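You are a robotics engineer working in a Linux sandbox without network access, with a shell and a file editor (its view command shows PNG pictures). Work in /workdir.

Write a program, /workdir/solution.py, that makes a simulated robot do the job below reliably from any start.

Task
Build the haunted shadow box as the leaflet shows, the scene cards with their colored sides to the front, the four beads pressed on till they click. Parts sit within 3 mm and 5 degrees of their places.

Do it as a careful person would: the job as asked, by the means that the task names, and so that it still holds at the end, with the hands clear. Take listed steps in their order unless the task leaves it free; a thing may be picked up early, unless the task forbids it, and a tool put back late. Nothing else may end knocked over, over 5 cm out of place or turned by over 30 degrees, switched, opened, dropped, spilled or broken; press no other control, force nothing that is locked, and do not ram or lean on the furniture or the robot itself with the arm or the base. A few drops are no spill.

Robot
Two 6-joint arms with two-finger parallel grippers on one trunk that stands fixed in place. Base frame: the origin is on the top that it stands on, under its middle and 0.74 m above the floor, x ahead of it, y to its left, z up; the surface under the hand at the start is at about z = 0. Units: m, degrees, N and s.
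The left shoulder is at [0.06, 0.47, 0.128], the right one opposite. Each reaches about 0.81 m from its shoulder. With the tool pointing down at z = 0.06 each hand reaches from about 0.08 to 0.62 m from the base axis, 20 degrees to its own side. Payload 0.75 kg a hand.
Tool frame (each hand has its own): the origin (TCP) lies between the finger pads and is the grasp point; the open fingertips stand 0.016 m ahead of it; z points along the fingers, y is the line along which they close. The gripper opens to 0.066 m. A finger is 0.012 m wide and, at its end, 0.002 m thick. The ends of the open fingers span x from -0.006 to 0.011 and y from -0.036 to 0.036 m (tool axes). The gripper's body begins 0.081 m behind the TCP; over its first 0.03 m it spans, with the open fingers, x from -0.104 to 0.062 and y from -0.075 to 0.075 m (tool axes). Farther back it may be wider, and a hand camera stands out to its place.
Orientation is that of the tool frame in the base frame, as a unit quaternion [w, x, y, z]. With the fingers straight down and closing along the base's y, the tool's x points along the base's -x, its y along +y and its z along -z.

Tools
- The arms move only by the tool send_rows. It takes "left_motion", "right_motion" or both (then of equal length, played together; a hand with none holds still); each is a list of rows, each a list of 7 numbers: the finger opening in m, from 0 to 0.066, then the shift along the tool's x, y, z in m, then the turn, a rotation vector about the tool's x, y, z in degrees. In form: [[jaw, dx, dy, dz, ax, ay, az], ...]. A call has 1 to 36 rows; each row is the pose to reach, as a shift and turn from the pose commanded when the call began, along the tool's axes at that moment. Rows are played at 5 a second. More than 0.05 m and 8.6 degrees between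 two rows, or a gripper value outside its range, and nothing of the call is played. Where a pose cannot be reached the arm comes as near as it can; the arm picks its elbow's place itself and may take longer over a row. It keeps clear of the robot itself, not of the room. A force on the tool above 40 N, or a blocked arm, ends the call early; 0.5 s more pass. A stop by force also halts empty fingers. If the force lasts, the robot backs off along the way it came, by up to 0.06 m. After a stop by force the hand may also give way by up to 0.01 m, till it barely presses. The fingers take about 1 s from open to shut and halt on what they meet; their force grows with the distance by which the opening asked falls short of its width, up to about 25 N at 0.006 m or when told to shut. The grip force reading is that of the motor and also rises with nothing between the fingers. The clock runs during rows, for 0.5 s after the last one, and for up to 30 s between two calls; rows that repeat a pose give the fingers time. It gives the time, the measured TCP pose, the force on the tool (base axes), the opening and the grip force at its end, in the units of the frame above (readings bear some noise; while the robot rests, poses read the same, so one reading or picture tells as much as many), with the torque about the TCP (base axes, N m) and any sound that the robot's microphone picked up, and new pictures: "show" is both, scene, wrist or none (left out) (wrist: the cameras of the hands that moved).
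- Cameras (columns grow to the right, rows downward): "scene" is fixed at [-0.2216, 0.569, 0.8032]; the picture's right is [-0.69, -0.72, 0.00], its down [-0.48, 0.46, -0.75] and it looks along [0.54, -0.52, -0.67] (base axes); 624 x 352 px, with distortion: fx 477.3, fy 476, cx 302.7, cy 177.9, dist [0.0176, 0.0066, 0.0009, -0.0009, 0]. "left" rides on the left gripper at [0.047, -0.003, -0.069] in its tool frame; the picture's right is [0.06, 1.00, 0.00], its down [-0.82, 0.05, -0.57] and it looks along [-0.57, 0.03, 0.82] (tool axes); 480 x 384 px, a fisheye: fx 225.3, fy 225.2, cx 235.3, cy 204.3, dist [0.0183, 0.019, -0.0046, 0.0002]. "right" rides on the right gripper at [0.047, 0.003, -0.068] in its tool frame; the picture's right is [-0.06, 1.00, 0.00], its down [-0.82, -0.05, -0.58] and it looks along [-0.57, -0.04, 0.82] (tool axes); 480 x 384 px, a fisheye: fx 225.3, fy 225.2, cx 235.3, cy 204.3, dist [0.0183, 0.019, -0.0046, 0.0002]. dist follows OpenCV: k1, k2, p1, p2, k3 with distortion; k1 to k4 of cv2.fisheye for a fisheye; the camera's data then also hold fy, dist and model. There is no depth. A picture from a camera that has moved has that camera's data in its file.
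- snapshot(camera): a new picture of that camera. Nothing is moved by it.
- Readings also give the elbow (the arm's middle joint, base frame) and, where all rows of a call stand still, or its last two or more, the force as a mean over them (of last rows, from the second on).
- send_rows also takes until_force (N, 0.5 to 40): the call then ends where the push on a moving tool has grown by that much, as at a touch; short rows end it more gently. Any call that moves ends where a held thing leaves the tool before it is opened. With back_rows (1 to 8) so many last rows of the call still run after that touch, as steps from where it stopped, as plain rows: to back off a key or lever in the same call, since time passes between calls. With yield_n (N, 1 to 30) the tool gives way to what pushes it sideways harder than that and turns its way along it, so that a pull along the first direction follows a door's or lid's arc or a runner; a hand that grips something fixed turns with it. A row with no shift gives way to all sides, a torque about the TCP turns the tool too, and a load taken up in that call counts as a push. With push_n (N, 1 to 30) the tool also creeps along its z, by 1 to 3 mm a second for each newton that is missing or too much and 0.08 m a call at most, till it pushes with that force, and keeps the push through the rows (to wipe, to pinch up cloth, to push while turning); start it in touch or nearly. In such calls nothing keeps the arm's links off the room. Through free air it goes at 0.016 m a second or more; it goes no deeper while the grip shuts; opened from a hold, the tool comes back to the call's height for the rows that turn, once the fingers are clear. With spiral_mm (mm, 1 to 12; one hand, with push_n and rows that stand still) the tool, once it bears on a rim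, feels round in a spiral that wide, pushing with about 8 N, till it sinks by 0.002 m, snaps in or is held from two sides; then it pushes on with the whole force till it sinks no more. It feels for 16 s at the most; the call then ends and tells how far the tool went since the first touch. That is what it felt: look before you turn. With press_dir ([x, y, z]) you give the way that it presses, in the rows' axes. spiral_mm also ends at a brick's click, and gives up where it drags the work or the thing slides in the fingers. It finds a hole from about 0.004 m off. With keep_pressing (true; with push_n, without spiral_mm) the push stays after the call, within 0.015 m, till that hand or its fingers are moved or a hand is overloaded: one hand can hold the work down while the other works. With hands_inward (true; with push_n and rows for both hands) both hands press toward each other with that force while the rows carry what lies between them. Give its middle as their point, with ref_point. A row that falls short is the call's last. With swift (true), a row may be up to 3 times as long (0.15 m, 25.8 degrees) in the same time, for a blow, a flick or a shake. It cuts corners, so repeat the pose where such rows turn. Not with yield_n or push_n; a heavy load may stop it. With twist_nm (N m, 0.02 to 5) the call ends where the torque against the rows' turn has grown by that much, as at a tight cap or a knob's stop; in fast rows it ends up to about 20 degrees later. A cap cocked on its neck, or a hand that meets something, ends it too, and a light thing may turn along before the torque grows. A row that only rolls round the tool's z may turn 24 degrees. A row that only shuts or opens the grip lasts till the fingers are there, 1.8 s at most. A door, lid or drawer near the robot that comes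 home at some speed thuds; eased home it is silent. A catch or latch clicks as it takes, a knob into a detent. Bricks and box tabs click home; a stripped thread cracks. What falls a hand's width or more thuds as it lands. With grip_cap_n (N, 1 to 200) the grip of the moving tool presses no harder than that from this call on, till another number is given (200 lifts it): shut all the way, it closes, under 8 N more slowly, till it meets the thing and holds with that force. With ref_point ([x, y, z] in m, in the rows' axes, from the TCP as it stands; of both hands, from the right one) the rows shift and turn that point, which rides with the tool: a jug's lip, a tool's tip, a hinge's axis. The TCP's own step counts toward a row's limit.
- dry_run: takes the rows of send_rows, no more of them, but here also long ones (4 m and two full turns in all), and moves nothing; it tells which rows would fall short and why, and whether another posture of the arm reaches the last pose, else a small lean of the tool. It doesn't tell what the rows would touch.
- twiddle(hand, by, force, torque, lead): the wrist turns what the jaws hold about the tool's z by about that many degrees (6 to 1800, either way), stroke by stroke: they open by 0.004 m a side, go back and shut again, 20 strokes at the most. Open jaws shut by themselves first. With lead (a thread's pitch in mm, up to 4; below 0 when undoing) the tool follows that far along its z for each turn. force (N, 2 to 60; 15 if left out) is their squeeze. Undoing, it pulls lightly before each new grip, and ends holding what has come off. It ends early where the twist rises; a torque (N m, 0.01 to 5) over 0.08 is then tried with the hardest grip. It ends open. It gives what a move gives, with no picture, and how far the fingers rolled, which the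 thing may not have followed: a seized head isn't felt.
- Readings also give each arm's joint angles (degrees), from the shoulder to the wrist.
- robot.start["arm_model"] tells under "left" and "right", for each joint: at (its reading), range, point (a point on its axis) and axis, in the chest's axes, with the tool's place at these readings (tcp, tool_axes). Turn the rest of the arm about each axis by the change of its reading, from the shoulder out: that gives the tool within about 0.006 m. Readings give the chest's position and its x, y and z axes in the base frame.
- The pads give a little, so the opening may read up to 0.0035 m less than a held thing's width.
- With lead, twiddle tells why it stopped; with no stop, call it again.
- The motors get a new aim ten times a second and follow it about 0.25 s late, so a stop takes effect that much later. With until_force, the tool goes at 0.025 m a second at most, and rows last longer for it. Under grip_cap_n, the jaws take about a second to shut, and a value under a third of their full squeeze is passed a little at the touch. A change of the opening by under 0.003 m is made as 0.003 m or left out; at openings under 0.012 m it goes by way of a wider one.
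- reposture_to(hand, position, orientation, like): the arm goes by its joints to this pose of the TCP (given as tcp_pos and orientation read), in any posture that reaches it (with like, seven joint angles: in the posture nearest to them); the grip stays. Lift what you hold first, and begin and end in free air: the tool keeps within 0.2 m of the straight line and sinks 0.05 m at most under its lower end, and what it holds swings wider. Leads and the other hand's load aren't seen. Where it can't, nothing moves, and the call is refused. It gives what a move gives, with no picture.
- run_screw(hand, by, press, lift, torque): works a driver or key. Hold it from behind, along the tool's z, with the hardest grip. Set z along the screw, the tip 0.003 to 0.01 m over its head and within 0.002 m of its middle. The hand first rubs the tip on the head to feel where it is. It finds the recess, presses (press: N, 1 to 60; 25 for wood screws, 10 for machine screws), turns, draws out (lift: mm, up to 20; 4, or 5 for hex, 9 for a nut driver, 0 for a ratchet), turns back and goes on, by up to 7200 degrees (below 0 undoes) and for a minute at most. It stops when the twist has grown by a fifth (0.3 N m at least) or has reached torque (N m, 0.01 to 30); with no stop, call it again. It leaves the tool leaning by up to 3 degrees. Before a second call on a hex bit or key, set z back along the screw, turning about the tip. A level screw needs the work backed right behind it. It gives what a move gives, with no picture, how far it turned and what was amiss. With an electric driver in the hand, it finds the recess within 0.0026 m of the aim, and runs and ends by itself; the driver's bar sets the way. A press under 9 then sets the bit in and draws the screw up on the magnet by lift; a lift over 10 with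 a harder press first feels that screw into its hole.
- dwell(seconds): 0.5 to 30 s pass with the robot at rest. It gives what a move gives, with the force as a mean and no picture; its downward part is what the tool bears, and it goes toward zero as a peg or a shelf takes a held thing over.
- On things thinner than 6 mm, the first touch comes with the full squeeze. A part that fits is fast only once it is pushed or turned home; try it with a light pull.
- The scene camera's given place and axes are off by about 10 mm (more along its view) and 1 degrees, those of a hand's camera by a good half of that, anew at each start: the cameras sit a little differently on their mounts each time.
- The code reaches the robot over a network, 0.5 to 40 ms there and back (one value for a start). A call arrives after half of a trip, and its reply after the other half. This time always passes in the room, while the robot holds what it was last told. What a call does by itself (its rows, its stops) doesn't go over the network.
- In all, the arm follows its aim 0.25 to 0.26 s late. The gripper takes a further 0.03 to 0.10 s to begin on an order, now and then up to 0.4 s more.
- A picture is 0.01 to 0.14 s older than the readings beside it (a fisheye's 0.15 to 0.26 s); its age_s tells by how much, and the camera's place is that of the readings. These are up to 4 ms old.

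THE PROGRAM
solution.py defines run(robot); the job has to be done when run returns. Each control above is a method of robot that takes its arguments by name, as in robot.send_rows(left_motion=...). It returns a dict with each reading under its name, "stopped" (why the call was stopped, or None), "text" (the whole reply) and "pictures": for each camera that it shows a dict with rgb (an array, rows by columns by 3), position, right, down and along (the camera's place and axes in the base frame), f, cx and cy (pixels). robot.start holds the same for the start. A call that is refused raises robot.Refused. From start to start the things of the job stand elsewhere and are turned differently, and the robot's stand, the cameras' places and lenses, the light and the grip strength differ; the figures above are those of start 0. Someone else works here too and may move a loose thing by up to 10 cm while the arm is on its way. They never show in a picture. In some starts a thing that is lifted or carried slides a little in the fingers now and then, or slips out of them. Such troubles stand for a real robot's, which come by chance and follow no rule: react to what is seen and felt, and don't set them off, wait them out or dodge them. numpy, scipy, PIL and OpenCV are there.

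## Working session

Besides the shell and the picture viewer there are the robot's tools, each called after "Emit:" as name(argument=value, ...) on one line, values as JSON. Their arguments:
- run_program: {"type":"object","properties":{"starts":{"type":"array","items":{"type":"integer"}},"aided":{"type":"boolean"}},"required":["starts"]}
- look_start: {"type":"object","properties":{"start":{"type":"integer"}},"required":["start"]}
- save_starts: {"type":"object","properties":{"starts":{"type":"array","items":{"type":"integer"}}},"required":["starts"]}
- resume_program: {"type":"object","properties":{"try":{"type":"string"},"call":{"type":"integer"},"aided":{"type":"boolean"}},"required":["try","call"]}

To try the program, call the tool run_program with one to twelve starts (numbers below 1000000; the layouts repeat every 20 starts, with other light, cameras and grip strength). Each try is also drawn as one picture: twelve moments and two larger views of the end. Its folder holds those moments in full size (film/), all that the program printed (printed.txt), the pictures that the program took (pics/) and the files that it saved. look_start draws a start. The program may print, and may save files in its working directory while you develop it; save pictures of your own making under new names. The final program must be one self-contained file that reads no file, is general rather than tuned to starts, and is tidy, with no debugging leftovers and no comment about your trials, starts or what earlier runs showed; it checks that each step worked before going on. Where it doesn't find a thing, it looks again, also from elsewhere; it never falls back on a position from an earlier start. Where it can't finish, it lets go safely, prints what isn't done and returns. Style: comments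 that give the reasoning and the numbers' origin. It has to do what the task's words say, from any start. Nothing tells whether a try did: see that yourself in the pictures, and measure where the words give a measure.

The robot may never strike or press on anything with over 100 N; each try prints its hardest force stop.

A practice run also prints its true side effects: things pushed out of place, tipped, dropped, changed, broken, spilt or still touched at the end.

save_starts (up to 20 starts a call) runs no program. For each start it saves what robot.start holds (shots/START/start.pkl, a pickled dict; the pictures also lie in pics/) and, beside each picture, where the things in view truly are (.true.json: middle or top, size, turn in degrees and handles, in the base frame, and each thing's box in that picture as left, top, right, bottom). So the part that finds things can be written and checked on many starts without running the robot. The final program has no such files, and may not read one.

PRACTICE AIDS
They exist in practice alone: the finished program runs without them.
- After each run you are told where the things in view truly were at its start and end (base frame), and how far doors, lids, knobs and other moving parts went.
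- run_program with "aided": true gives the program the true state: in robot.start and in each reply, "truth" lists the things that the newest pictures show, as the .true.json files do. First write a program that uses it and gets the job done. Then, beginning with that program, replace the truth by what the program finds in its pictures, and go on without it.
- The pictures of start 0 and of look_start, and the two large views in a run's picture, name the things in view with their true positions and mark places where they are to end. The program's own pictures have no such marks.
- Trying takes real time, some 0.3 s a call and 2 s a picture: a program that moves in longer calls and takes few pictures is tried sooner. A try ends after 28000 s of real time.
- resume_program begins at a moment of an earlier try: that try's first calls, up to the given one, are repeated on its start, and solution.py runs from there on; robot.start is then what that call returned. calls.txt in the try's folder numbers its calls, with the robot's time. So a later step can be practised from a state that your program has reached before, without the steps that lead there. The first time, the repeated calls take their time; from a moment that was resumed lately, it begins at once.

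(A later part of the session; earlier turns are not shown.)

```bash
cd /workdir; sed -n 420,520p dev/h_job.py; cat dev/e_arm.py
```

```text
        """Do the next thing that a part needs. False if it needs nothing more."""
        arm = next((arm for arm in self.world.arms if arm.held is part), None)
        aside, high, turned = self.misfit(part)
        entered = part.parent is self.world.base and aside < 2.5 and turned < 4.5 and high < part.depth - 3
        if part.lost:
            self.find(part)
        elif arm:
            self.carry_on(arm)
        elif not entered or high > 2.3 and part.crown is None:
            self.pick(part)
        elif high > 2.3 and not isinstance(part, Bead) or isinstance(part, Bead) and not part.clicked:
            self.push_home(part)
        else:
            part.local = part.seat.copy()
            return False
        return True

    def persist(self, name, step, *arguments):
        """Repeat a step until it has nothing left to do, and take stock after each setback. Four of a kind
        in a row are enough."""
        setbacks = [None]
        while len(setbacks) <= 24 and (setbacks[-1] is None or setbacks[-4:].count(setbacks[-1]) < 4):
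            try:
                if setbacks[-1]:
                    self.recover()
                if not step(*arguments):
                    return
                setbacks.append(None)
            except Setback as setback:
                print(f"{name}: {setback}")
                setbacks.append(str(setback))
        raise Setback(f"{name}: given up")

    def prepare(self):
        for arm in self.world.arms:
            arm.anchor_command()
            arm.find_camera()
        self.persist("survey", self.survey)

    def install(self, part):
        self.eyes = []
        self.persist(part.name, self.advance, part)
        self.to_do.remove(part)

    def inspect(self):
        """Look the finished box over from well away, from the front and from behind, since later work may have
        disturbed a bead or a figure. The hands stay there."""
        w = self.world
        near = Hulls(box((-165, -160, 0), (165, 160, 240))).moved(w.base.local)
        for arm, x in ((w.right, 90), (w.left, -90)):
            points = apply(w.base.local, [(x, y, 55) for y in range(-60, 61, 20)])
            goal = self.plan.vantage(arm, points, [near, arm.other.body(arm.other.q, arm.other.load())], (240, 280, 320), (30, 45))
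            self.park(arm) if goal is None else self.travel(arm, goal, OPEN)
        fit = self.look(w.arms, w.base)
        self.to_do = [part for part in w.beads + w.figures if fit.support(part)[1] >= 20 and fit.support(part)[0] < 0.3]
        for part in list(self.to_do):
            part.lost = True
            self.install(part)

    def set_down(self, arm):
        """Let go of a part just over a free patch of the table."""
        tool = self.plan.resting_place(arm)
        self.travel(arm, arm.solve(pose(40 * Z) @ tool))
        arm.move(tool, step=5, free=False)
        arm.retreat = [back(tool, 45)]
        arm.set_jaw(arm.grip.jaw)
        arm.held.hang(None)
        arm.held.doubt, arm.held = variances(2 * IN_HAND), None
        self.withdraw(arm)

    def let_go(self):
        for arm in sorted(self.world.arms, key=lambda arm: arm.held is not None):
            if arm.held:
                self.set_down(arm)
            self.park(arm)

    def build(self):
        self.prepare()
        for part in self.world.parts:
            self.install(part)
        self.persist("inspection", self.inspect)


def run(robot):
    job = Job(robot)
    try:
        job.build()
    except Setback as setback:
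        print(setback)
        with suppress(Setback):
            job.recover()
            job.persist("letting go", job.let_go)
    print("Not done: " + ", ".join(part.name for part in job.to_do) if job.to_do else "The shadow box is built.")
from c_parts import *
from d_vision import *

# The arm as its motors reckon it (from robot.start["arm_model"]). Joints: waist, shoulder, elbow,
# forearm roll, wrist pitch, tool roll.
UPPER_ARM, FOREARM, HAND = np.array([59.55, 0, 300]), 300, 199.8
# The limits keep off the stops, off a straight wrist, and off an elbow so straight that a millimetre of
# reach takes more than a degree.
JOINT_LOW = np.array([-120, -80, 28, -120, 12, -172])
JOINT_HIGH = np.array([120, 67, 170, 120, 123, 172])
FOREARM_HULL = Hulls(box((-38, -38, -330), (38, 38, 30)))
ELBOW_HULL = Hulls(box((-16, -62, 240), (85, 62, 320)))
OPEN = 66
DOWN = np.diag([-1.0, 1, -1])
PAD = np.array([3.3, 0, 11.5])  # the fingers toe in, so they grip just behind their tips
TOE_IN = 0.1
EMPTY = 0.9  # shut on nothing the opening reads 0, on the thinnest part 1.9

# How the true arm differs from that: mean and spread of six joint offsets, of the shift and tilt of the
# arm's foot, of the shift and turn of the tool, of three joints' give under load, and of two links' lengths.
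FLAW_MEAN = np.array([0, 0, 0, 0, 0, 0, -3.5, 0, -1.5, 0, 0, 0, 0.2, 0, -0.5, 0, -0.2, 0, 0.1, -0.6, 1, 0, 0])
FLAW_SPREAD = np.array([1.5, 1, 1, 3, 2.5, 3.5, 2.5, 2.5, 2, 0.3, 0.4, 0.05, 0.4, 0.4, 0.6, 0.2, 0.2, 0.2, 0.6, 1, 3, 1.5, 1.5])

# How far each joint rests from its command: a constant, sag per load, and friction, plain and per load.
LAG_MEAN = np.array([(0, 0, -0.2, 0), (0, 1.35, -0.05, -0.87), (0.05, 1.5, -0.18, -0.62), (0, 3, -0.08, 0), (0, 3, -0.12, 0), (0, 0, -0.33, 0)])
LAG_SPREAD = np.array([(0.03, 0, 0.05, 0), (0.2, 0.4, 0.1, 0.2), (0.15, 0.4, 0.08, 0.1), (0.05, 2, 0.05, 0), (0.1, 2, 0.05, 0),
                       (0.08, 0, 0.08, 0)])

# Degrees that each joint gives per N m, from pressing the fingers on the table.
GIVE = np.array([0.2, 0.2, 0.2, 1.1, 1.1, 1.1])


class Setback(Exception):
    """A step didn't go as planned. The job takes stock and goes on from how things are."""


def links(shoulder, q, stretch=(0, 0)):
    """The tool's pose, and the load that the arm's weight puts on each joint (in about 10 N m)."""
    r0 = turn(q[0] * Z)
    r1 = r0 @ turn(q[1] * Y)
    r2 = r1 @ turn(q[2] * Y)
    r3 = r2 @ turn(q[3] * Z)
    r5 = r3 @ turn(q[4] * Y) @ turn(q[5] * Z)
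    upper, fore, hand = r1 @ UPPER_ARM * (1 + stretch[0] / 306), r2[:, 2] * (FOREARM + stretch[1]), r5[:, 2] * HAND
    moments = np.array([0 * hand, 2.2 * upper + 1.3 * fore + hand / 2, 1.3 * fore + hand / 2, hand / 2, hand / 2, 0 * hand])
    axes = np.array([Z, r0[:, 1], r0[:, 1], r2[:, 2], r3[:, 1], Z])
    return pose(shoulder + upper + fore + hand, r5), (axes[:, 1] * moments[:, 0] - axes[:, 0] * moments[:, 1]) / 1000


def joints(shoulder, tool):
    """Joint angles for a tool pose, with the elbow up."""
    wrist = tool[:3, 3] - HAND * tool[:3, 2] - shoulder
    upper, bend = norm(UPPER_ARM), np.arctan2(UPPER_ARM[0], UPPER_ARM[2])
    elbow = np.arccos(np.clip((wrist @ wrist - upper ** 2 - FOREARM ** 2) / (2 * upper * FOREARM), -1, 1))
    lean = np.arctan2(norm(wrist[:2]), wrist[2]) - np.arctan2(FOREARM * np.sin(elbow), upper + FOREARM * np.cos(elbow))
    q = np.degrees([np.arctan2(wrist[1], wrist[0]), lean - bend, elbow + bend])
    r = (turn(q[0] * Z) @ turn((q[1] + q[2]) * Y)).T @ tool[:3, :3]
    return np.r_[q, np.degrees([np.arctan2(r[1, 2], r[0, 2]), np.arccos(np.clip(r[2, 2], -1, 1)), np.arctan2(r[2, 1], -r[2, 0])])]


def within_limits(q, margin=0):
    return (q > JOINT_LOW + margin).all() and (q < JOINT_HIGH - margin).all()


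class Arm:
    """An arm with its hand and camera. Poses given to it are true ones: it makes up for the flaws that the
    pictures have shown, and for the joints' sag and friction, which it learns as it moves."""

    def __init__(self, robot, name):
        self.robot, self.name = robot, name
        self.side = 1 if name == "left" else -1
        self.shoulder = np.array([60, 470 * self.side, 128.0])
        self.flaws, self.nudge = FLAW_MEAN.copy(), np.eye(4)
        self.lag, self.lag_doubt = LAG_MEAN.copy(), np.array([np.diag(s ** 2) for s in LAG_SPREAD])
        self.tool = Node("palm", np.eye(4), None, palm_shape())
        self.fingers = [Node("finger", np.eye(4), self.tool, finger_shape(side)) for side in (-1, 1)]
        self.camera = Node("camera", np.eye(4), self.tool)
        self.pinch = Node("pinch", pose(PAD), self.tool)
        self.command, self.adrift, self.jaw, self.held, self.other = None, True, OPEN, None, None
        self.snaps, self.retreat = 0, []
        self.read(robot.start)

    def true_pose(self, q, flaws=None):
        f = self.flaws if flaws is None else flaws
        load = links(self.shoulder, q)[1]
        tool = links(np.zeros(3), q + f[:6] + load * f[[18, 18, 19, 20, 20, 20]], f[21:23])[0]
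        return pose(self.shoulder) @ twist(f[6:12]) @ tool @ twist(f[12:18])

    def flaw_effects(self):
        back = inverse(self.true_pose(self.q))
        return np.array([twist_of(back @ self.true_pose(self.q, self.flaws + step)) / 0.01
                         for step in 0.01 * np.eye(len(self.flaws))]).T

    def solve(self, target, rounds=4):
        """The joint readings at which the tool truly is at the target."""
        target = target @ inverse(self.nudge)
        guess = target
        for _ in range(rounds):
            guess = guess @ inverse(self.true_pose(joints(self.shoulder, guess))) @ target
        return joints(self.shoulder, guess)

    def reaches(self, target, margin=0):
        return within_limits(self.solve(target), margin)

    def leaning(self, target):
        """The target, with the fingers leaning away from the shoulder as far as it takes to reach it."""
        axis = unit(np.cross(target[:3, 3] - self.shoulder, Z))
        for angle in range(0, 70, 3):
            leant = pose(target[:3, 3], turn(axis * angle) @ target[:3, :3])
            if self.reaches(leant, 5):
                return leant
        return target

    def read(self, reply):
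        self.reply = reply
        w, x, y, z = reply[self.name + "_orientation"]
        read = pose(1000 * np.array(reply[self.name + "_tcp_pos"]), Rotation.from_quat([x, y, z, w]).as_matrix())
        # The joint angles are given to 0.1 degrees and pin the tool's turn better than its quaternion does.
        angles = np.array(reply[self.name + "_joint angles"])[[0, 1, 3, 4, 5, 6]] * np.array([-self.side, 1, 1] * 2)[[0, 1, 2, 3, 4, 0]]
        read = read @ pose(rotation=turn(0.5 * turn_of(inverse(read) @ links(self.shoulder, angles)[0])))
        self.q = joints(self.shoulder, read)
        self.opening = 1000 * reply[self.name + "_opening"]
        self.tool.local = self.true_pose(self.q) @ self.nudge
        for finger, side in zip(self.fingers, (-1, 1)):
            finger.local = pose(side * self.opening / 2 * Y)

    def here(self):
        return self.tool.local.copy()

    def lag_terms(self, q, way):
        load = links(self.shoulder, q)[1]
        return np.array([np.ones(6), load, way, way * np.abs(load)]).T

    def learn_lag(self, terms, lag, noise):
        for j in np.flatnonzero(np.abs(terms[:, 2]) == 1):
            doubt = self.lag_doubt[j]
            doubt[0, 0] += 0.015 ** 2
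            gain = doubt @ terms[j] / (terms[j] @ doubt @ terms[j] + noise ** 2)
            self.lag[j] += gain * np.clip(lag[j] - self.lag[j] @ terms[j], -0.5, 0.5)
            doubt -= np.outer(gain, terms[j] @ doubt)

    def call(self, control, **arguments):
        """A stop makes the pose that each arm has reached its new command. After a row that falls short, the
        command isn't known."""
        try:
            reply = getattr(self.robot, control)(**arguments)
        except self.robot.Refused as refusal:
            self.command, self.adrift = links(self.shoulder, self.q)[0], True
            raise Setback(f"the {self.name} arm refused a move: {refusal}") from refusal
        self.snaps += sum(line.startswith("heard") and "snap" in line for line in reply["text"].splitlines())
        for arm in (self, self.other):
            arm.read(reply)
            if reply["stopped"]:
                arm.command, arm.adrift = links(arm.shoulder, arm.q)[0], True
        if reply["stopped"]:
            raise Setback(f"the {self.name} arm {reply['stopped']}")
        if control == "send_rows" and "out of reach" in reply["text"]:
            self.anchor_command()
            raise Setback(f"the {self.name} arm fell short of a pose")

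    def anchor_command(self):
        """Rows count from the commanded pose, which no reading tells; only reposture_to sets it outright."""
        q = self.q - (self.lag * self.lag_terms(self.q, np.zeros(6))).sum(1)
        self.command, self.adrift = links(self.shoulder, q)[0], False
        self.call("reposture_to", hand=self.name, position=(self.command[:3, 3] / 1000).tolist(),
                  orientation=np.roll(Rotation.from_matrix(self.command[:3, :3]).as_quat(), 1).tolist(),
                  like=list(self.reply[self.name + "_joint angles"]))

    def send(self, commands):
        """Play commanded poses, in as many rows and calls as it takes."""
        poses = [self.command]
        for command in commands:
            step = twist_of(inverse(poses[-1]) @ command)
            parts = int(max(norm(step[:3]) / 48, norm(step[3:]) / 8.3)) + 1
            poses += [poses[-1] @ twist(step * k / parts) for k in range(1, parts + 1)]
        for first in range(1, len(poses), 36):
            batch = poses[first:first + 36]
            rows = [[self.jaw / 1000, *(twist_of(inverse(self.command) @ p) / [1000, 1000, 1000, 1, 1, 1]).tolist()] for p in batch]
            self.command = batch[-1]
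            self.call("send_rows", **{self.name + "_motion": rows})

    def hand_hulls(self, jaw, part=None, grasp=None):
        """The hand's bodies in the tool's frame, with a part held by a grasp (the tool in the part's frame)."""
        hulls = [finger.shape.hulls.moved(pose(side * jaw / 2 * Y)) for finger, side in zip(self.fingers, (-1, 1))]
        return Hulls.join(hulls + [self.tool.shape.hulls] + ([part.shape.hulls.moved(inverse(grasp))] if part else []))

    def grasp(self):
        return inverse(self.pinch.local @ self.held.local)

    def load(self):
        if self.held:
            return self.hand_hulls(self.opening, self.held, self.grasp())
        return self.hand_hulls(max(self.opening, self.jaw))

    def body(self, q, hand):
        """The bodies of the hand with what it carries and, last, of the forearm and the elbow, at these joint readings."""
        tool = self.true_pose(q)
        forearm = pose(tool[:3, 3] - HAND * tool[:3, 2], turn(q[0] * Z) @ turn((q[1] + q[2]) * Y))
        upper_arm = pose(self.shoulder, turn(q[0] * Z) @ turn(q[1] * Y))
        return Hulls.join([hand.moved(tool), FOREARM_HULL.moved(forearm), ELBOW_HULL.moved(upper_arm)])

    def levers(self, q, point):
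        """How a point that rides with the tool shifts, and how the tool turns, per degree of each joint."""
        poses = [self.true_pose(q + step) @ pose(point) for step in np.vstack([np.zeros(6), 0.01 * np.eye(6)])]
        return np.array([np.r_[p[:3, 3] - poses[0][:3, 3], turn_of(p @ inverse(poses[0]))] for p in poses[1:]]).T / 0.01

    def follow(self, path, rest=1, free=True):
        """Go along joint readings, a row each. Each joint's command leads it by the joint's friction."""
        commands, start, last = [self.command], self.q, self.q
        for q in path:
            terms = self.lag_terms(q, np.clip((q - last) / 0.02, -1, 1))
            aim, last = q - (self.lag * terms).sum(1), q
            commands.append(links(self.shoulder, aim)[0])
        self.send(commands[1:] + commands[-1:] * rest)
        if free and not self.adrift:
            self.learn_lag(terms * (np.abs(last - start) > 0.15)[:, None], self.q - aim, 0.25)

    def line(self, target, step, start=None):
        """Joint readings along a straight line, eased at both ends. The tool rolls whichever way round
        keeps its joint off the stop."""
        start = self.here() if start is None else start
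        change = inverse(start) @ target
        axis = np.cross(Z, change[:3, 2])
        swing = unit(axis) * np.degrees(np.arctan2(norm(axis), change[2, 2]))
        roll = turn_of(turn(-swing) @ change[:3, :3])[2]
        for roll in (roll, roll - np.sign(roll) * 360):
            length = max(norm(change[:3, 3]) / step, np.hypot(norm(swing), roll) / min(6.5, step / 3))
            if length > 2.5:
                speed = np.r_[0.4, np.ones(int(np.ceil(length - 0.8))), 0.4]
            else:
                speed = np.ones(max(1, int(np.ceil(length))))
            path = np.array([self.solve(start @ pose(t * change[:3, 3], turn(t * swing) @ turn(t * roll * Z)))
                             for t in np.cumsum(speed) / speed.sum()])
            if np.abs(np.diff(np.r_[self.solve(start)[5], path[:, 5]])).max() < 90 and within_limits(path[-1], -1.5):
                return list(path)
        raise Setback(f"the {self.name} arm cannot reach {np.round(target[:3, 3])}")

    def move(self, *targets, step=32, jaw=None, rest=1, free=True):
        """Straight lines through the targets, at step mm a row."""
        if jaw is not None:
            self.jaw = jaw
        if norm((targets[-1] - self.here())[:3, 3]) > 100:
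            self.nudge = np.eye(4)
        path, start = [], self.true_pose(self.q) @ self.nudge
        for target in targets:
            path, start = path + self.line(target, step, start), target
        self.follow(path, rest, free)

    def settle(self, target, point, within=0.5, tries=5):
        """Correct the pose until a point that rides with the tool is that near, seen from above, to where the
        target puts it. The big joints stick and jump, so the wrist makes up the last 2.5 mm."""
        for _ in range(tries):
            miss = np.r_[apply(target, point) - apply(self.here(), point), turn_of(target @ inverse(self.here()))]
            if norm(miss[:2]) > 2.5 or abs(miss[2]) > 2.5 or norm(miss[3:]) > 1.5:
                self.move(target, step=8)
            elif norm(miss[:2]) > within or abs(miss[5]) > 0.8 * within + 0.1:
                levers = self.levers(self.q, point)[[0, 1, 5], 3:]
                self.follow([self.q + np.r_[0, 0, 0, np.linalg.solve(levers.T @ levers + 0.02 * np.eye(3), levers.T @ miss[[0, 1, 5]])]])
            else:
                break

    def press(self, target, point, force):
        """Go to the target and lean on it with a force at a point that rides with the tool. The joints are
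        springs: each is told to go past by what it gives under its share of the force."""
        q = self.solve(target)
        torque = force @ np.degrees(self.levers(q, point)[:3]) / 1000
        self.follow(np.linspace(self.q, q + GIVE * torque, 5)[1:], rest=2, free=False)

    def relax(self):
        """Stay here and take the strain off the joints."""
        self.follow([self.q], free=False)

    def set_jaw(self, jaw):
        self.jaw = jaw
        self.send([self.command] * 2)

    def view(self, picture=None):
        picture = picture or self.robot.snapshot(camera=self.name)["pictures"][self.name]
        view = View(picture, self.camera)
        view.own = {self.tool, *self.fingers}
        return view

    def mask_fingers(self, view):
        for finger, side in zip(self.fingers, (-1, 1)):
            view.cover(apply(finger.world(), FINGER * [1, side, 1]), 2)
        return view

    def find_camera(self):
        """The camera sits some millimetres off its stated place; the fingers in its picture tell where."""
        picture = self.robot.start["pictures"][self.name]
        axes = np.array([picture["right"], picture["down"], picture["along"]], float).T
        stated = pose(1000 * np.array(picture["position"]), Rotation.from_matrix(axes).as_matrix())
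        self.camera.local = inverse(links(self.shoulder, self.q)[0]) @ stated
        covariance, view = variances([6, 6, 6, 0.5, 0.5, 0.5]), self.view(picture)
        fit = Fit([view], self.fingers, [self.camera], covariance, [])
        self.camera.local = candidates([view], self.fingers, self.camera, covariance, [])[0]
        fit.run()
        for jaw in (36, 16):
            self.set_jaw(jaw)
            fit = Fit([self.view()], self.fingers, [self.camera], fit.covariance, []).run((3, 2, 1.5))
        self.jaw = OPEN
```

```bash
cd /workdir; cat dev/f_world.py
```

```text
from scipy.linalg import block_diag
from e_arm import *

PLANAR = [0, 1, 5]
# What the arm's model leaves unexplained from one picture to the next.
POSE_NOISE = np.array([0.25, 0.25, 0.25, 0.08, 0.08, 0.08])
# How far a part may be from where it is thought to be: in its place, and in the fingers (tool axes).
IN_PLACE = np.array([1.0, 1.0, 0.2, 0.5, 1.0, 0.7])
IN_HAND = np.array([1.2, 0.25, 1.2, 1.2, 2.0, 0.7])


def planar(p):
    return pose(p[:3, 3] * [1, 1, 0], turn(np.degrees(np.arctan2(p[1, 0] - p[0, 1], p[0, 0] + p[1, 1])) * Z))


class Grip:
    """A way to hold a part: the pads meet at a point, along an axis that is turned about z from y; the
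    fingers lean about that axis, and may reach deep past the point. A grip by the edges lets the part swivel
    between the pads. For a part that lies flat, the fingertips sink on from there until they touch what it
    lies on. tool is the tool's pose in the part's frame."""

    def __init__(self, point, heading, lean, width, cost=0.0, slack=14, deep=0, by_edges=False, sink=0):
        rotation = turn(heading * Z) @ turn(-lean * Y) @ DOWN
        self.tool = pose(point - rotation @ (PAD - deep * Z), rotation)
        self.width, self.jaw, self.sink = width - 2 * TOE_IN * max(deep, 0), min(width + slack, OPEN), sink
        self.cost = cost + (0 if sink else ((lean + 90) % 180 - 90) / 40) ** 2
        self.swivel = np.array([0, 0.3, 0, 3, 1, 1]) * by_edges


def grips_at(points, headings, leans, width, cost=lambda point: 0.0, **more):
    return [Grip(np.array(point, float), heading, lean, width, cost(point), **more)
            for point in points for heading in headings for lean in leans]


def flat_grips(point, width, thickness):
    """Grips from either face by the side edges of a flat figure. The fingertips, which are 10 wide, are
    brought to 3 over what it lies on and then sink."""
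    found = []
    for slant in range(-45, 46, 15):
        sin, cos = np.sin(np.radians(abs(slant))), np.cos(np.radians(slant))
        deep = (thickness / 2 - 3 - 5 * sin) / cos - (FINGER[0, 2] - PAD[2])
        found += grips_at([point], (0, 180), (90 + slant, -90 - slant), width, lambda p: (slant / 15) ** 2,
                       slack=10, deep=deep, by_edges=True, sink=3 / cos)
    return found


def spread_in_world(node, spread):
    """A covariance in a node's own axes, from spreads along and about the world's axes."""
    axes = np.kron(np.eye(2), node.world()[:3, :3])
    return axes.T @ variances(spread) @ axes


class Part(Node):
    """seat is the part's place in the base's frame. It goes in from depth above that, its tip first, with
    play to each side, and is let go when it is drop short of it. The way there leads through a gate.
    turns are those about z that leave it alike, rests the ways that it can lie (the handiest first), and the
    crown is where a fingertip can push it down. It is seated with one of its grips; the spare ones serve to
    take it up or hand it on."""

    turns, tip, gates, drop, play, crown, spare_grips = (0,), np.zeros(3), (22 * Z,), 0, 0.7, None, []

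    def __init__(self, name, shape, board, place, seat, seat_turn=0):
        super().__init__(name, pose(place), board, shape)
        self.board, self.place, self.seat = board, pose(place), pose(seat, turn(seat_turn * Z))
        self.doubt, self.lost, self.clicked, self.setbacks = variances(IN_PLACE), False, False, 0
        self.corners = shape.hulls.corners.reshape(-1, 3)
        self.middle, self.size = (self.corners.min(0) + self.corners.max(0)) / 2, np.ptp(self.corners, axis=0).max()

    def tilts(self):
        """Turns that bring each side of the part to the top, about 25 degrees apart."""
        return [tilt * (turn(way * Z) @ Y) for tilt in np.linspace(0, 180, 8) for way in np.linspace(
            0, 360, 1 + int(14 * np.sin(np.radians(tilt))) * (len(self.turns) == 1), endpoint=False)]

    def orientations(self):
        return [turn(yaw * Z) @ turn(tilt) for tilt in [*self.rests, *self.tilts()]
                for yaw in range(0, 360, 360 if len(self.turns) > 1 and abs(turn(tilt)[2, 2]) > 0.99 else 18)]


class Candle(Part):
    depth, drop, play, turns, gates, rests = TENON, 5, 1, range(0, 360, 10), (12 * Z,), (0 * Y, 90 * Y)
    grips = grips_at([(0, 0, 20)], range(0, 360, 20), (-30, -24, -18, -12, -6, 0, 6, 12, 18, 24, 30), 36, slack=10)
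    spare_grips = grips_at([(0, 0, 15)], range(0, 360, 20), (-60, -50, -40, 40, 50, 60), 36)


class Wall(Part):
    # It comes in sideways between its posts, which leave 5 mm at each end.
    depth, tip, gates, crown = TENON, -TENON * Z, (-30 * Y + 6 * Z, 30 * Y + 6 * Z), np.array([0, 3, WALL_HEIGHT])
    rests = (0 * X, 90 * Y, -90 * Y, 180 * X, 90 * X, -90 * X)
    grips = grips_at([(x, 0, 88) for x in (-30, -10, 10, 30)], (0, 180), range(-60, 61, 15), 14, lambda p: (p[0] / 40) ** 2)
    spare_grips = (grips_at([(-30, 0, 40)], (0,), (60, 90, 120), 14) + grips_at([(30, 0, 40)], (0,), (-60, -90, -120), 14)
                   + grips_at([(30, 0, 40)], (180,), (60, 90, 120), 14) + grips_at([(-30, 0, 40)], (180,), (-60, -90, -120), 14)
                   + grips_at([(0, 0, 10)], (0, 180), (150, 180, 210), 14)
                   + grips_at([(0, 0, -8)], (-90, 90), (-135, -120, -105, 105, 120, 135), 60, deep=-1.5))


class Card(Part):
    # The fingers stay above the card behind; the grooves guide the last few millimetres.
    depth, drop, play, crown, rests = WALL_HEIGHT, 11, 2, CARD_HEIGHT * Z, (0 * Y, 90 * Y, -90 * Y)
    grips = grips_at([(0, y, 97) for y in range(-45, 46, 15)], (-90, 90), range(-50, 51, 10), 3, lambda p: (p[1] / 45) ** 2, slack=11)


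class Roof(Part):
    depth, play, crown, rests = PIN_TOP - POST_TOP, 1.5, np.array([0, -21, 26]), (0 * X,)
    grips = grips_at([(0, y, 15) for y in (-10, 0)], (-90, 90), range(-45, 46, 9), 20, lambda p: (p[1] / 15) ** 2)


class Bead(Part):
    # Until it is pressed on, it rests 1.2 mm high.
    depth, drop, play, turns, crown = PIN_TOP - POST_TOP - 4, 2, 1, range(0, 360, 20), 18 * Z
    rests = (0 * Y, 90 * Y, 180 * Y)
    grips = grips_at([(0, 0, 10)], turns, (-50, -40, -28, -15, 0, 15, 28, 40, 50), 15.6)
    spare_grips = grips_at([(0, 0, 10)], turns, (-140, -130, -80, -65, -50, 50, 65, 80, 130, 140), 15.6, lambda p: 2, deep=-2.5)


class Figure(Part):
    depth, tip, rests = TENON, -TENON * Z, (90 * Y, 0 * X, 90 * X, 180 * X)

    def __init__(self, name, *more):
        super().__init__(name, figure_shape(name), *more)
        outline = np.array(FIGURES[name][1])
        wide, height = outline[np.argmax(outline[:, 0] * (outline[:, 1] > 12))]
        self.grips = grips_at([(0, 0, 14)], (-90, 90), range(-45, 46, 15), 4)
        if name == "cat":
            wide, height = 9.6, 30
        # Under the roof's edge there is no room for a finger behind a figure: those are held by their edges.
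        # The deeper the fingers reach past the widest place, the farther it can slide without falling out.
        for deep, cost in {"ghost": ((8, 1), (4, 3), (2, 5), (0, 8)), "pumpkin": ((4, 2), (0, 4))}.get(name, [(0, 2)]):
            self.grips += grips_at([(0, 0, height)], (0, 180), [*range(-56, 57, 8), -20, 20], 2 * wide, lambda p: cost,
                                slack=10, deep=deep, by_edges=True)
        self.spare_grips = (grips_at([(0, 0, -7), (0, 0, 14)], (-90, 90), range(0, 360, 20), 4, lambda p: 1)
                            + flat_grips((0, 0, -8), 24, 4))
        if name in ("cat", "pumpkin"):
            self.spare_grips += flat_grips((0, 0, height), 2 * wide, 4)


class World:
    """Where everything is. One Kalman filter holds the flaws of both arms and the places of the three
    boards, since each picture ties one to the other; the parts hang on the boards or the hands."""

    def __init__(self, robot):
        self.left, self.right = self.arms = Arm(robot, "left"), Arm(robot, "right")
        self.left.other, self.right.other = self.right, self.left
        self.room = Hulls.join([room_hulls(), leaflet_hulls(470)])
        self.base = Node("base", pose((335, -40, 0)), None, base_shape())
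        self.rack = Node("rack", pose((350, 230, 0)), None, board_shape(125, 125))
        self.tray = Node("tray", pose((340, -315, 0)), None, board_shape(125, 130))
        self.boards = [self.base, self.rack, self.tray]
        self.doubt = variances(np.r_[FLAW_SPREAD, FLAW_SPREAD, [35, 30, 9] * 3])
        rack, tray, top = self.rack, self.tray, BOARD
        self.candles = [Candle("candle", candle_shape(), tray, (x, -102, top), (79, y, DECK - TENON)) for x, y in ((25, 32), (93, -32))]
        self.walls = [Wall("wall", wall_shape(), rack, (x, 100, top), (0, y, DECK), angle)
                      for x, y, angle in ((-62, -80, 180), (62, 80, 0))]
        self.cards = [Card(colour + " card", card_shape(colour), rack, (x, -35, 5), (40 - 20 * k, 0, DECK))
                      for k, (colour, x) in enumerate(zip(CARD_COLOURS, (-46, 0, 92, -92, 46)))]
        self.roof = Roof("roof", roof_shape(), tray, (51, 34, top), (0, 0, POST_TOP))
        self.beads = [Bead("bead", bead_shape(), tray, (-98, 90 - 60 * k, top), (x, y, POST_TOP + 4)) for k, (x, y) in enumerate(POSTS)]
        self.figures = [Figure(name, tray, (-46.5, y, top), seat) for name, y, seat in (
            ("pumpkin", 99, (-85, 0, DECK)), ("ghost", -27, (-85, 52, DECK)), ("cat", 36, (-85, -52, DECK)),
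            ("bat", -95, (0, 0, POST_TOP + 26)))]
        self.parts = self.candles + self.walls + self.cards + [self.roof] + self.beads + self.figures

    def on(self, board):
        return [board] + [part for part in self.parts if part.parent is board and not part.lost]

    @property
    def things(self):
        return self.boards + [part for part in self.parts if not part.lost]

    @property
    def scene(self):
        return self.things + [node for arm in self.arms for node in (arm.tool, *arm.fingers)]

    def slots(self, thing):
        """Where an arm's flaws or a board's place lie in the filter."""
        n = len(FLAW_MEAN)
        if thing in self.arms:
            return np.arange(n) + n * self.arms.index(thing)
        return np.arange(3) + 2 * n + 3 * self.boards.index(thing)

    def unsettle(self, board, shift, angle):
        i = self.slots(board)
        self.doubt[i, i] += np.array([shift, shift, angle]) ** 2

    def views(self, *arms):
        views = [arm.mask_fingers(arm.view()) for arm in arms]
        for view, arm in zip(views, arms):
            view.arm = arm
        return views

    def prepare(self, views, targets, loose=None, doubt=np.zeros((0, 0))):
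        """A fit of the hands, the boards and perhaps a loose node, which may be off with the covariance doubt."""
        effects = np.zeros((6 * 5, len(self.doubt)))
        for k, arm in enumerate(self.arms):
            effects[6 * k:6 * k + 6, self.slots(arm)] = arm.flaw_effects()
            arm.nudge, arm.tool.local = np.eye(4), arm.true_pose(arm.q)
        for k, board in enumerate(self.boards):
            effects[12 + 6 * k + np.array(PLANAR), self.slots(board)] = 1
        shared = effects @ self.doubt @ effects.T + variances(np.r_[POSE_NOISE, POSE_NOISE, np.zeros(18)])
        free = [arm.tool for arm in self.arms] + self.boards + ([loose] if loose else [])
        fit = Fit(views, targets, free, block_diag(shared, doubt), self.scene)
        fit.effects, fit.shared = effects, shared
        return fit

    def commit(self, fit):
        """Pass what the fit has found on to the filter."""
        gain = self.doubt @ fit.effects.T @ np.linalg.inv(fit.shared)
        change = gain @ fit.drift()[:30]
        self.doubt -= gain @ (fit.shared - fit.covariance[:30, :30]) @ gain.T
        # A large step is true only to first order.
        self.doubt = (self.doubt + self.doubt.T) / 2 + np.diag((0.04 * change) ** 2 * (np.arange(len(change)) < 2 * len(FLAW_MEAN)))
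        for arm in self.arms:
            arm.flaws = arm.flaws + change[self.slots(arm)]
            arm.nudge = inverse(arm.true_pose(arm.q)) @ arm.tool.local
        for board in self.boards:
            board.local = planar(board.local)

    def seek_board(self, views, board, targets):
        """Fit a board, with what stands on it, to the views, searching as widely as the filter is unsure."""
        fit, view = self.prepare(views, targets), views[0]
        tool = view.arm.tool
        # The board's seeming error, in its own axes, is its own less the hand's.
        relative = inverse(board.local) @ tool.local
        seeming, i, k = np.zeros((6, 30)), 6 * fit.free.index(tool), 6 * fit.free.index(board)
        seeming[:, k:k + 6] = np.eye(6)
        seeming[:, i:i + 6] = -np.array([twist_of(relative @ twist(step) @ inverse(relative)) for step in 0.01 * np.eye(6)]).T / 0.01
        doubt = seeming @ fit.shared @ seeming.T
        size = np.sqrt(np.trace(doubt[:3, :3]))
        if size < 1.5:
            return fit.run()
        own_share, results = (fit.shared @ seeming.T @ np.linalg.inv(doubt))[k:k + 6], []
        for found in candidates([view], targets, board, doubt, self.scene, count=8000 if size > 20 else 1500, keep=5):
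            board.local = planar(board.local @ twist(own_share @ twist_of(inverse(board.local) @ found)))
            tool.local = board.local @ inverse(found) @ tool.local
            results.append((fit.run().merit(), fit.state()))
            fit.restore(fit.prior)
        fit.restore(max(results, key=lambda r: r[0])[1])
        return fit.run((2, 1.5))

    def find_board(self, views, board, targets):
        """The fit, if the views show the board where it was, or nudged, or moved; else None."""
        saved = self.doubt.copy()
        for shift, angle, needed in ((0, 0, 0), (4, 2, 50), (50, 12, 100)):
            self.unsettle(board, shift, angle)
            fit = self.seek_board(views, board, targets)
            # One of the things on it may have been taken away.
            share, count = max(fit.support(board, *(t for t in targets if t is not gone)) for gone in targets)
            if share > 0.62 and count > max(needed, 25) or count <= 25 and not needed:
                return fit
            fit.restore(fit.prior)
        self.doubt = saved

    def refind(self, views, part, node, doubt, wider):
        """Search round where a part is thought to be, and move the node that it hangs on (or itself) if the
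        views bear out another pose clearly better. True then."""
        before = node.local

        def refine(local, covariance):
            node.local = local
            fit = Fit(views, [part], [node], covariance, self.scene).run()
            return fit.merit(), fit.support()[0], node.local

        best = stay = refine(before, doubt)
        for covariance in wider:
            node.local = before
            found = candidates(views, [part], node, covariance, self.scene, count=2500, keep=4)
            best = max([best] + [refine(local, covariance / 16 + doubt) for local in found], key=lambda r: r[0])
            if best[1] > 0.6:
                break
        moved = best[0] > 1.35 * stay[0] + 3 and best[1] > 0.55
        node.local = best[2] if moved else before
        return moved

    def look(self, views, board=None, part=None, wider=()):
        """Bring the filter up to date with what the views show of a board (without one: of all, where they are
        thought to be) and of a part. Returns the fit, or None if the board isn't where the views could show it."""
        targets = [node for b in ([board] if board else self.boards) for node in self.on(b) if node is not part]
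        fit = self.find_board(views, board, targets) if board else self.prepare(views, targets).run()
        if fit and part:
            node = part.parent if any(arm.held is part for arm in self.arms) else part
            moved, state = self.refind(views, part, node, part.doubt, wider), fit.state()
            fit.restore(fit.prior)
            fit = self.prepare(views, targets + [part], node, part.doubt + (wider[0] / 16 if moved else 0))
            fit.restore(state)
            fit.run()
        if fit:
            self.commit(fit)
        return fit

    def under(self, points, part):
        """The height of the table, the board or the roof that lies under each point."""
        heights = np.zeros(points.shape[:-1])
        for node in self.boards + [self.roof]:
            if node is not part and node in self.things and node.chain()[-1] in self.boards:
                world, half = node.world(), node.shape.hulls.corners[0].max(0)
                over = (np.abs((points - world[:3, 3]) @ world[:3, :2]) < half[:2]).all(-1) & (points[..., 2] > world[2, 3] - 30)
                heights[over] = world[2, 3] + half[2]
        return heights

    def spots(self, views, part, last):
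        """Where, between the robot and the leaflet, the views show something that may be a lost part; the most
        likely first. A view counts for the places that it can see, and the less the farther off they are."""
        places = np.mgrid[90:self.room.corners[-1, 0, 0]:8, -600:600:8, 0:151:150].reshape(3, -1).T
        places = places[np.hypot(places[:, 0] - 60, np.abs(places[:, 1]) - 470) > 110]
        places[:, 2] = self.under(places, part) + 8
        scores, weights, found = np.zeros(len(places)), 0.5, []
        for view in views:
            eye, pixels = view.camera.world()[:3, 3], view.pixels(places)[None]
            weight = lookup(view.open, pixels)[0] * ~hidden(places, eye, self.things) * np.exp(-(((places - eye) / 450) ** 2).sum(1) ** 2)
            scores, weights = scores + weight * lookup(view.knots(view.focal[0] * part.size / 300), pixels)[0], weights + weight
        scores *= np.exp(-np.linalg.norm(places - last, axis=1) / 500) / weights
        while scores.max() > 0.2:
            found.append(places[scores.argmax()])
            scores[np.linalg.norm(places - found[-1], axis=1) < 0.6 * part.size] = 0
        return found

    def placings(self, views, part, spot):
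        """For each orientation, the pose near a spot at which the views best show a part that has come down
        on what lies there; the best first. A view counts by how large the part looks in it, or else any
        streak would pass for a plate seen edge on."""
        step, found = max(part.size / 14, 2.5), []
        places, sights = spot + step * np.mgrid[-7:8, -7:8, :1].reshape(3, -1).T, [view.camera.world()[:3, 3] - spot for view in views]
        for rotation in part.orientations():
            points = (part.shape.at[::4] - part.middle) @ rotation.T
            middles = places * [1, 1, 0] + np.outer((self.under(places[:, None] + points * [1, 1, 0], part) - points[:, 2]).max(1), Z)
            middle, scores = np.median(middles, 0), 0
            part.local, trials = pose(middle - rotation @ part.middle, rotation), np.c_[(middles - middle) @ rotation, 0 * middles]
            for view, sight in zip(views, sights):
                size = np.linalg.eigvalsh(np.cov(np.cross(points, unit(sight)).T))[1:].prod() ** 0.25
                blur = max(round(0.8 * view.focal[0] * step / norm(sight)), 2)
                scores += size * (Match([view], [part], part, [part]).score(trials, blur) - 0.4)
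            found.append((scores.max(), pose(middles[scores.argmax()] - rotation @ part.middle, rotation)))
        return [local for _, local in sorted(found, key=lambda f: -f[0])]

    def bear_out(self, views, part, local):
        """Fit a part from near a pose. Gives how well the views then bear it out (0 to 1), and the pose."""
        part.local, scene = local, self.things + [part]
        doubt = spread_in_world(part, (3, 3, 3, 9, 9, 8))  # half a step of the search
        part.local = candidates(views, [part], part, doubt, scene, count=500, keep=1)[0]
        fit = Fit(views, [part], [part], doubt, scene).run()
        share, count = fit.support()
        colour = min(colour_match(views, part, scene) / 0.4, 1)
        return np.sqrt(share * fit.weakest_support()) * count / (count + 10) * colour, part.local

    def identify(self, views, part, spot):
        """Try a lost part at a spot in every orientation, and in its seat and its place in the kit. If near views
        bear it out, it is put there. True then. A wrong fit scores up to about 0.4."""
        slots = [self.base.local @ part.seat, part.board.local @ part.place]
        results = [self.bear_out(views, part, local) for local in slots + self.placings(views, part, spot)[:120]]
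        merit, local = max(results, key=lambda result: result[0])
        print("dbg", spot.round(), round(merit, 2), np.argsort([-r[0] for r in results])[:4], apply(local, part.middle).round(), local[2, :3])
        if merit < 0.48:
            return False
        # A round part is taken as turned so that one of its grips closes level.
        spin = np.degrees(np.arctan2(local[2, 1], local[2, 0])) * (len(part.turns) > 1)
        part.local, part.doubt, part.lost = local @ pose(rotation=turn(spin * Z)), variances([1] * 6), False
        middle = apply(local, part.middle)
        if self.under(middle[None], part)[0]:
            part.hang(min(self.boards, key=lambda board: norm(board.local[:3, 3] - middle)))
        return True
```

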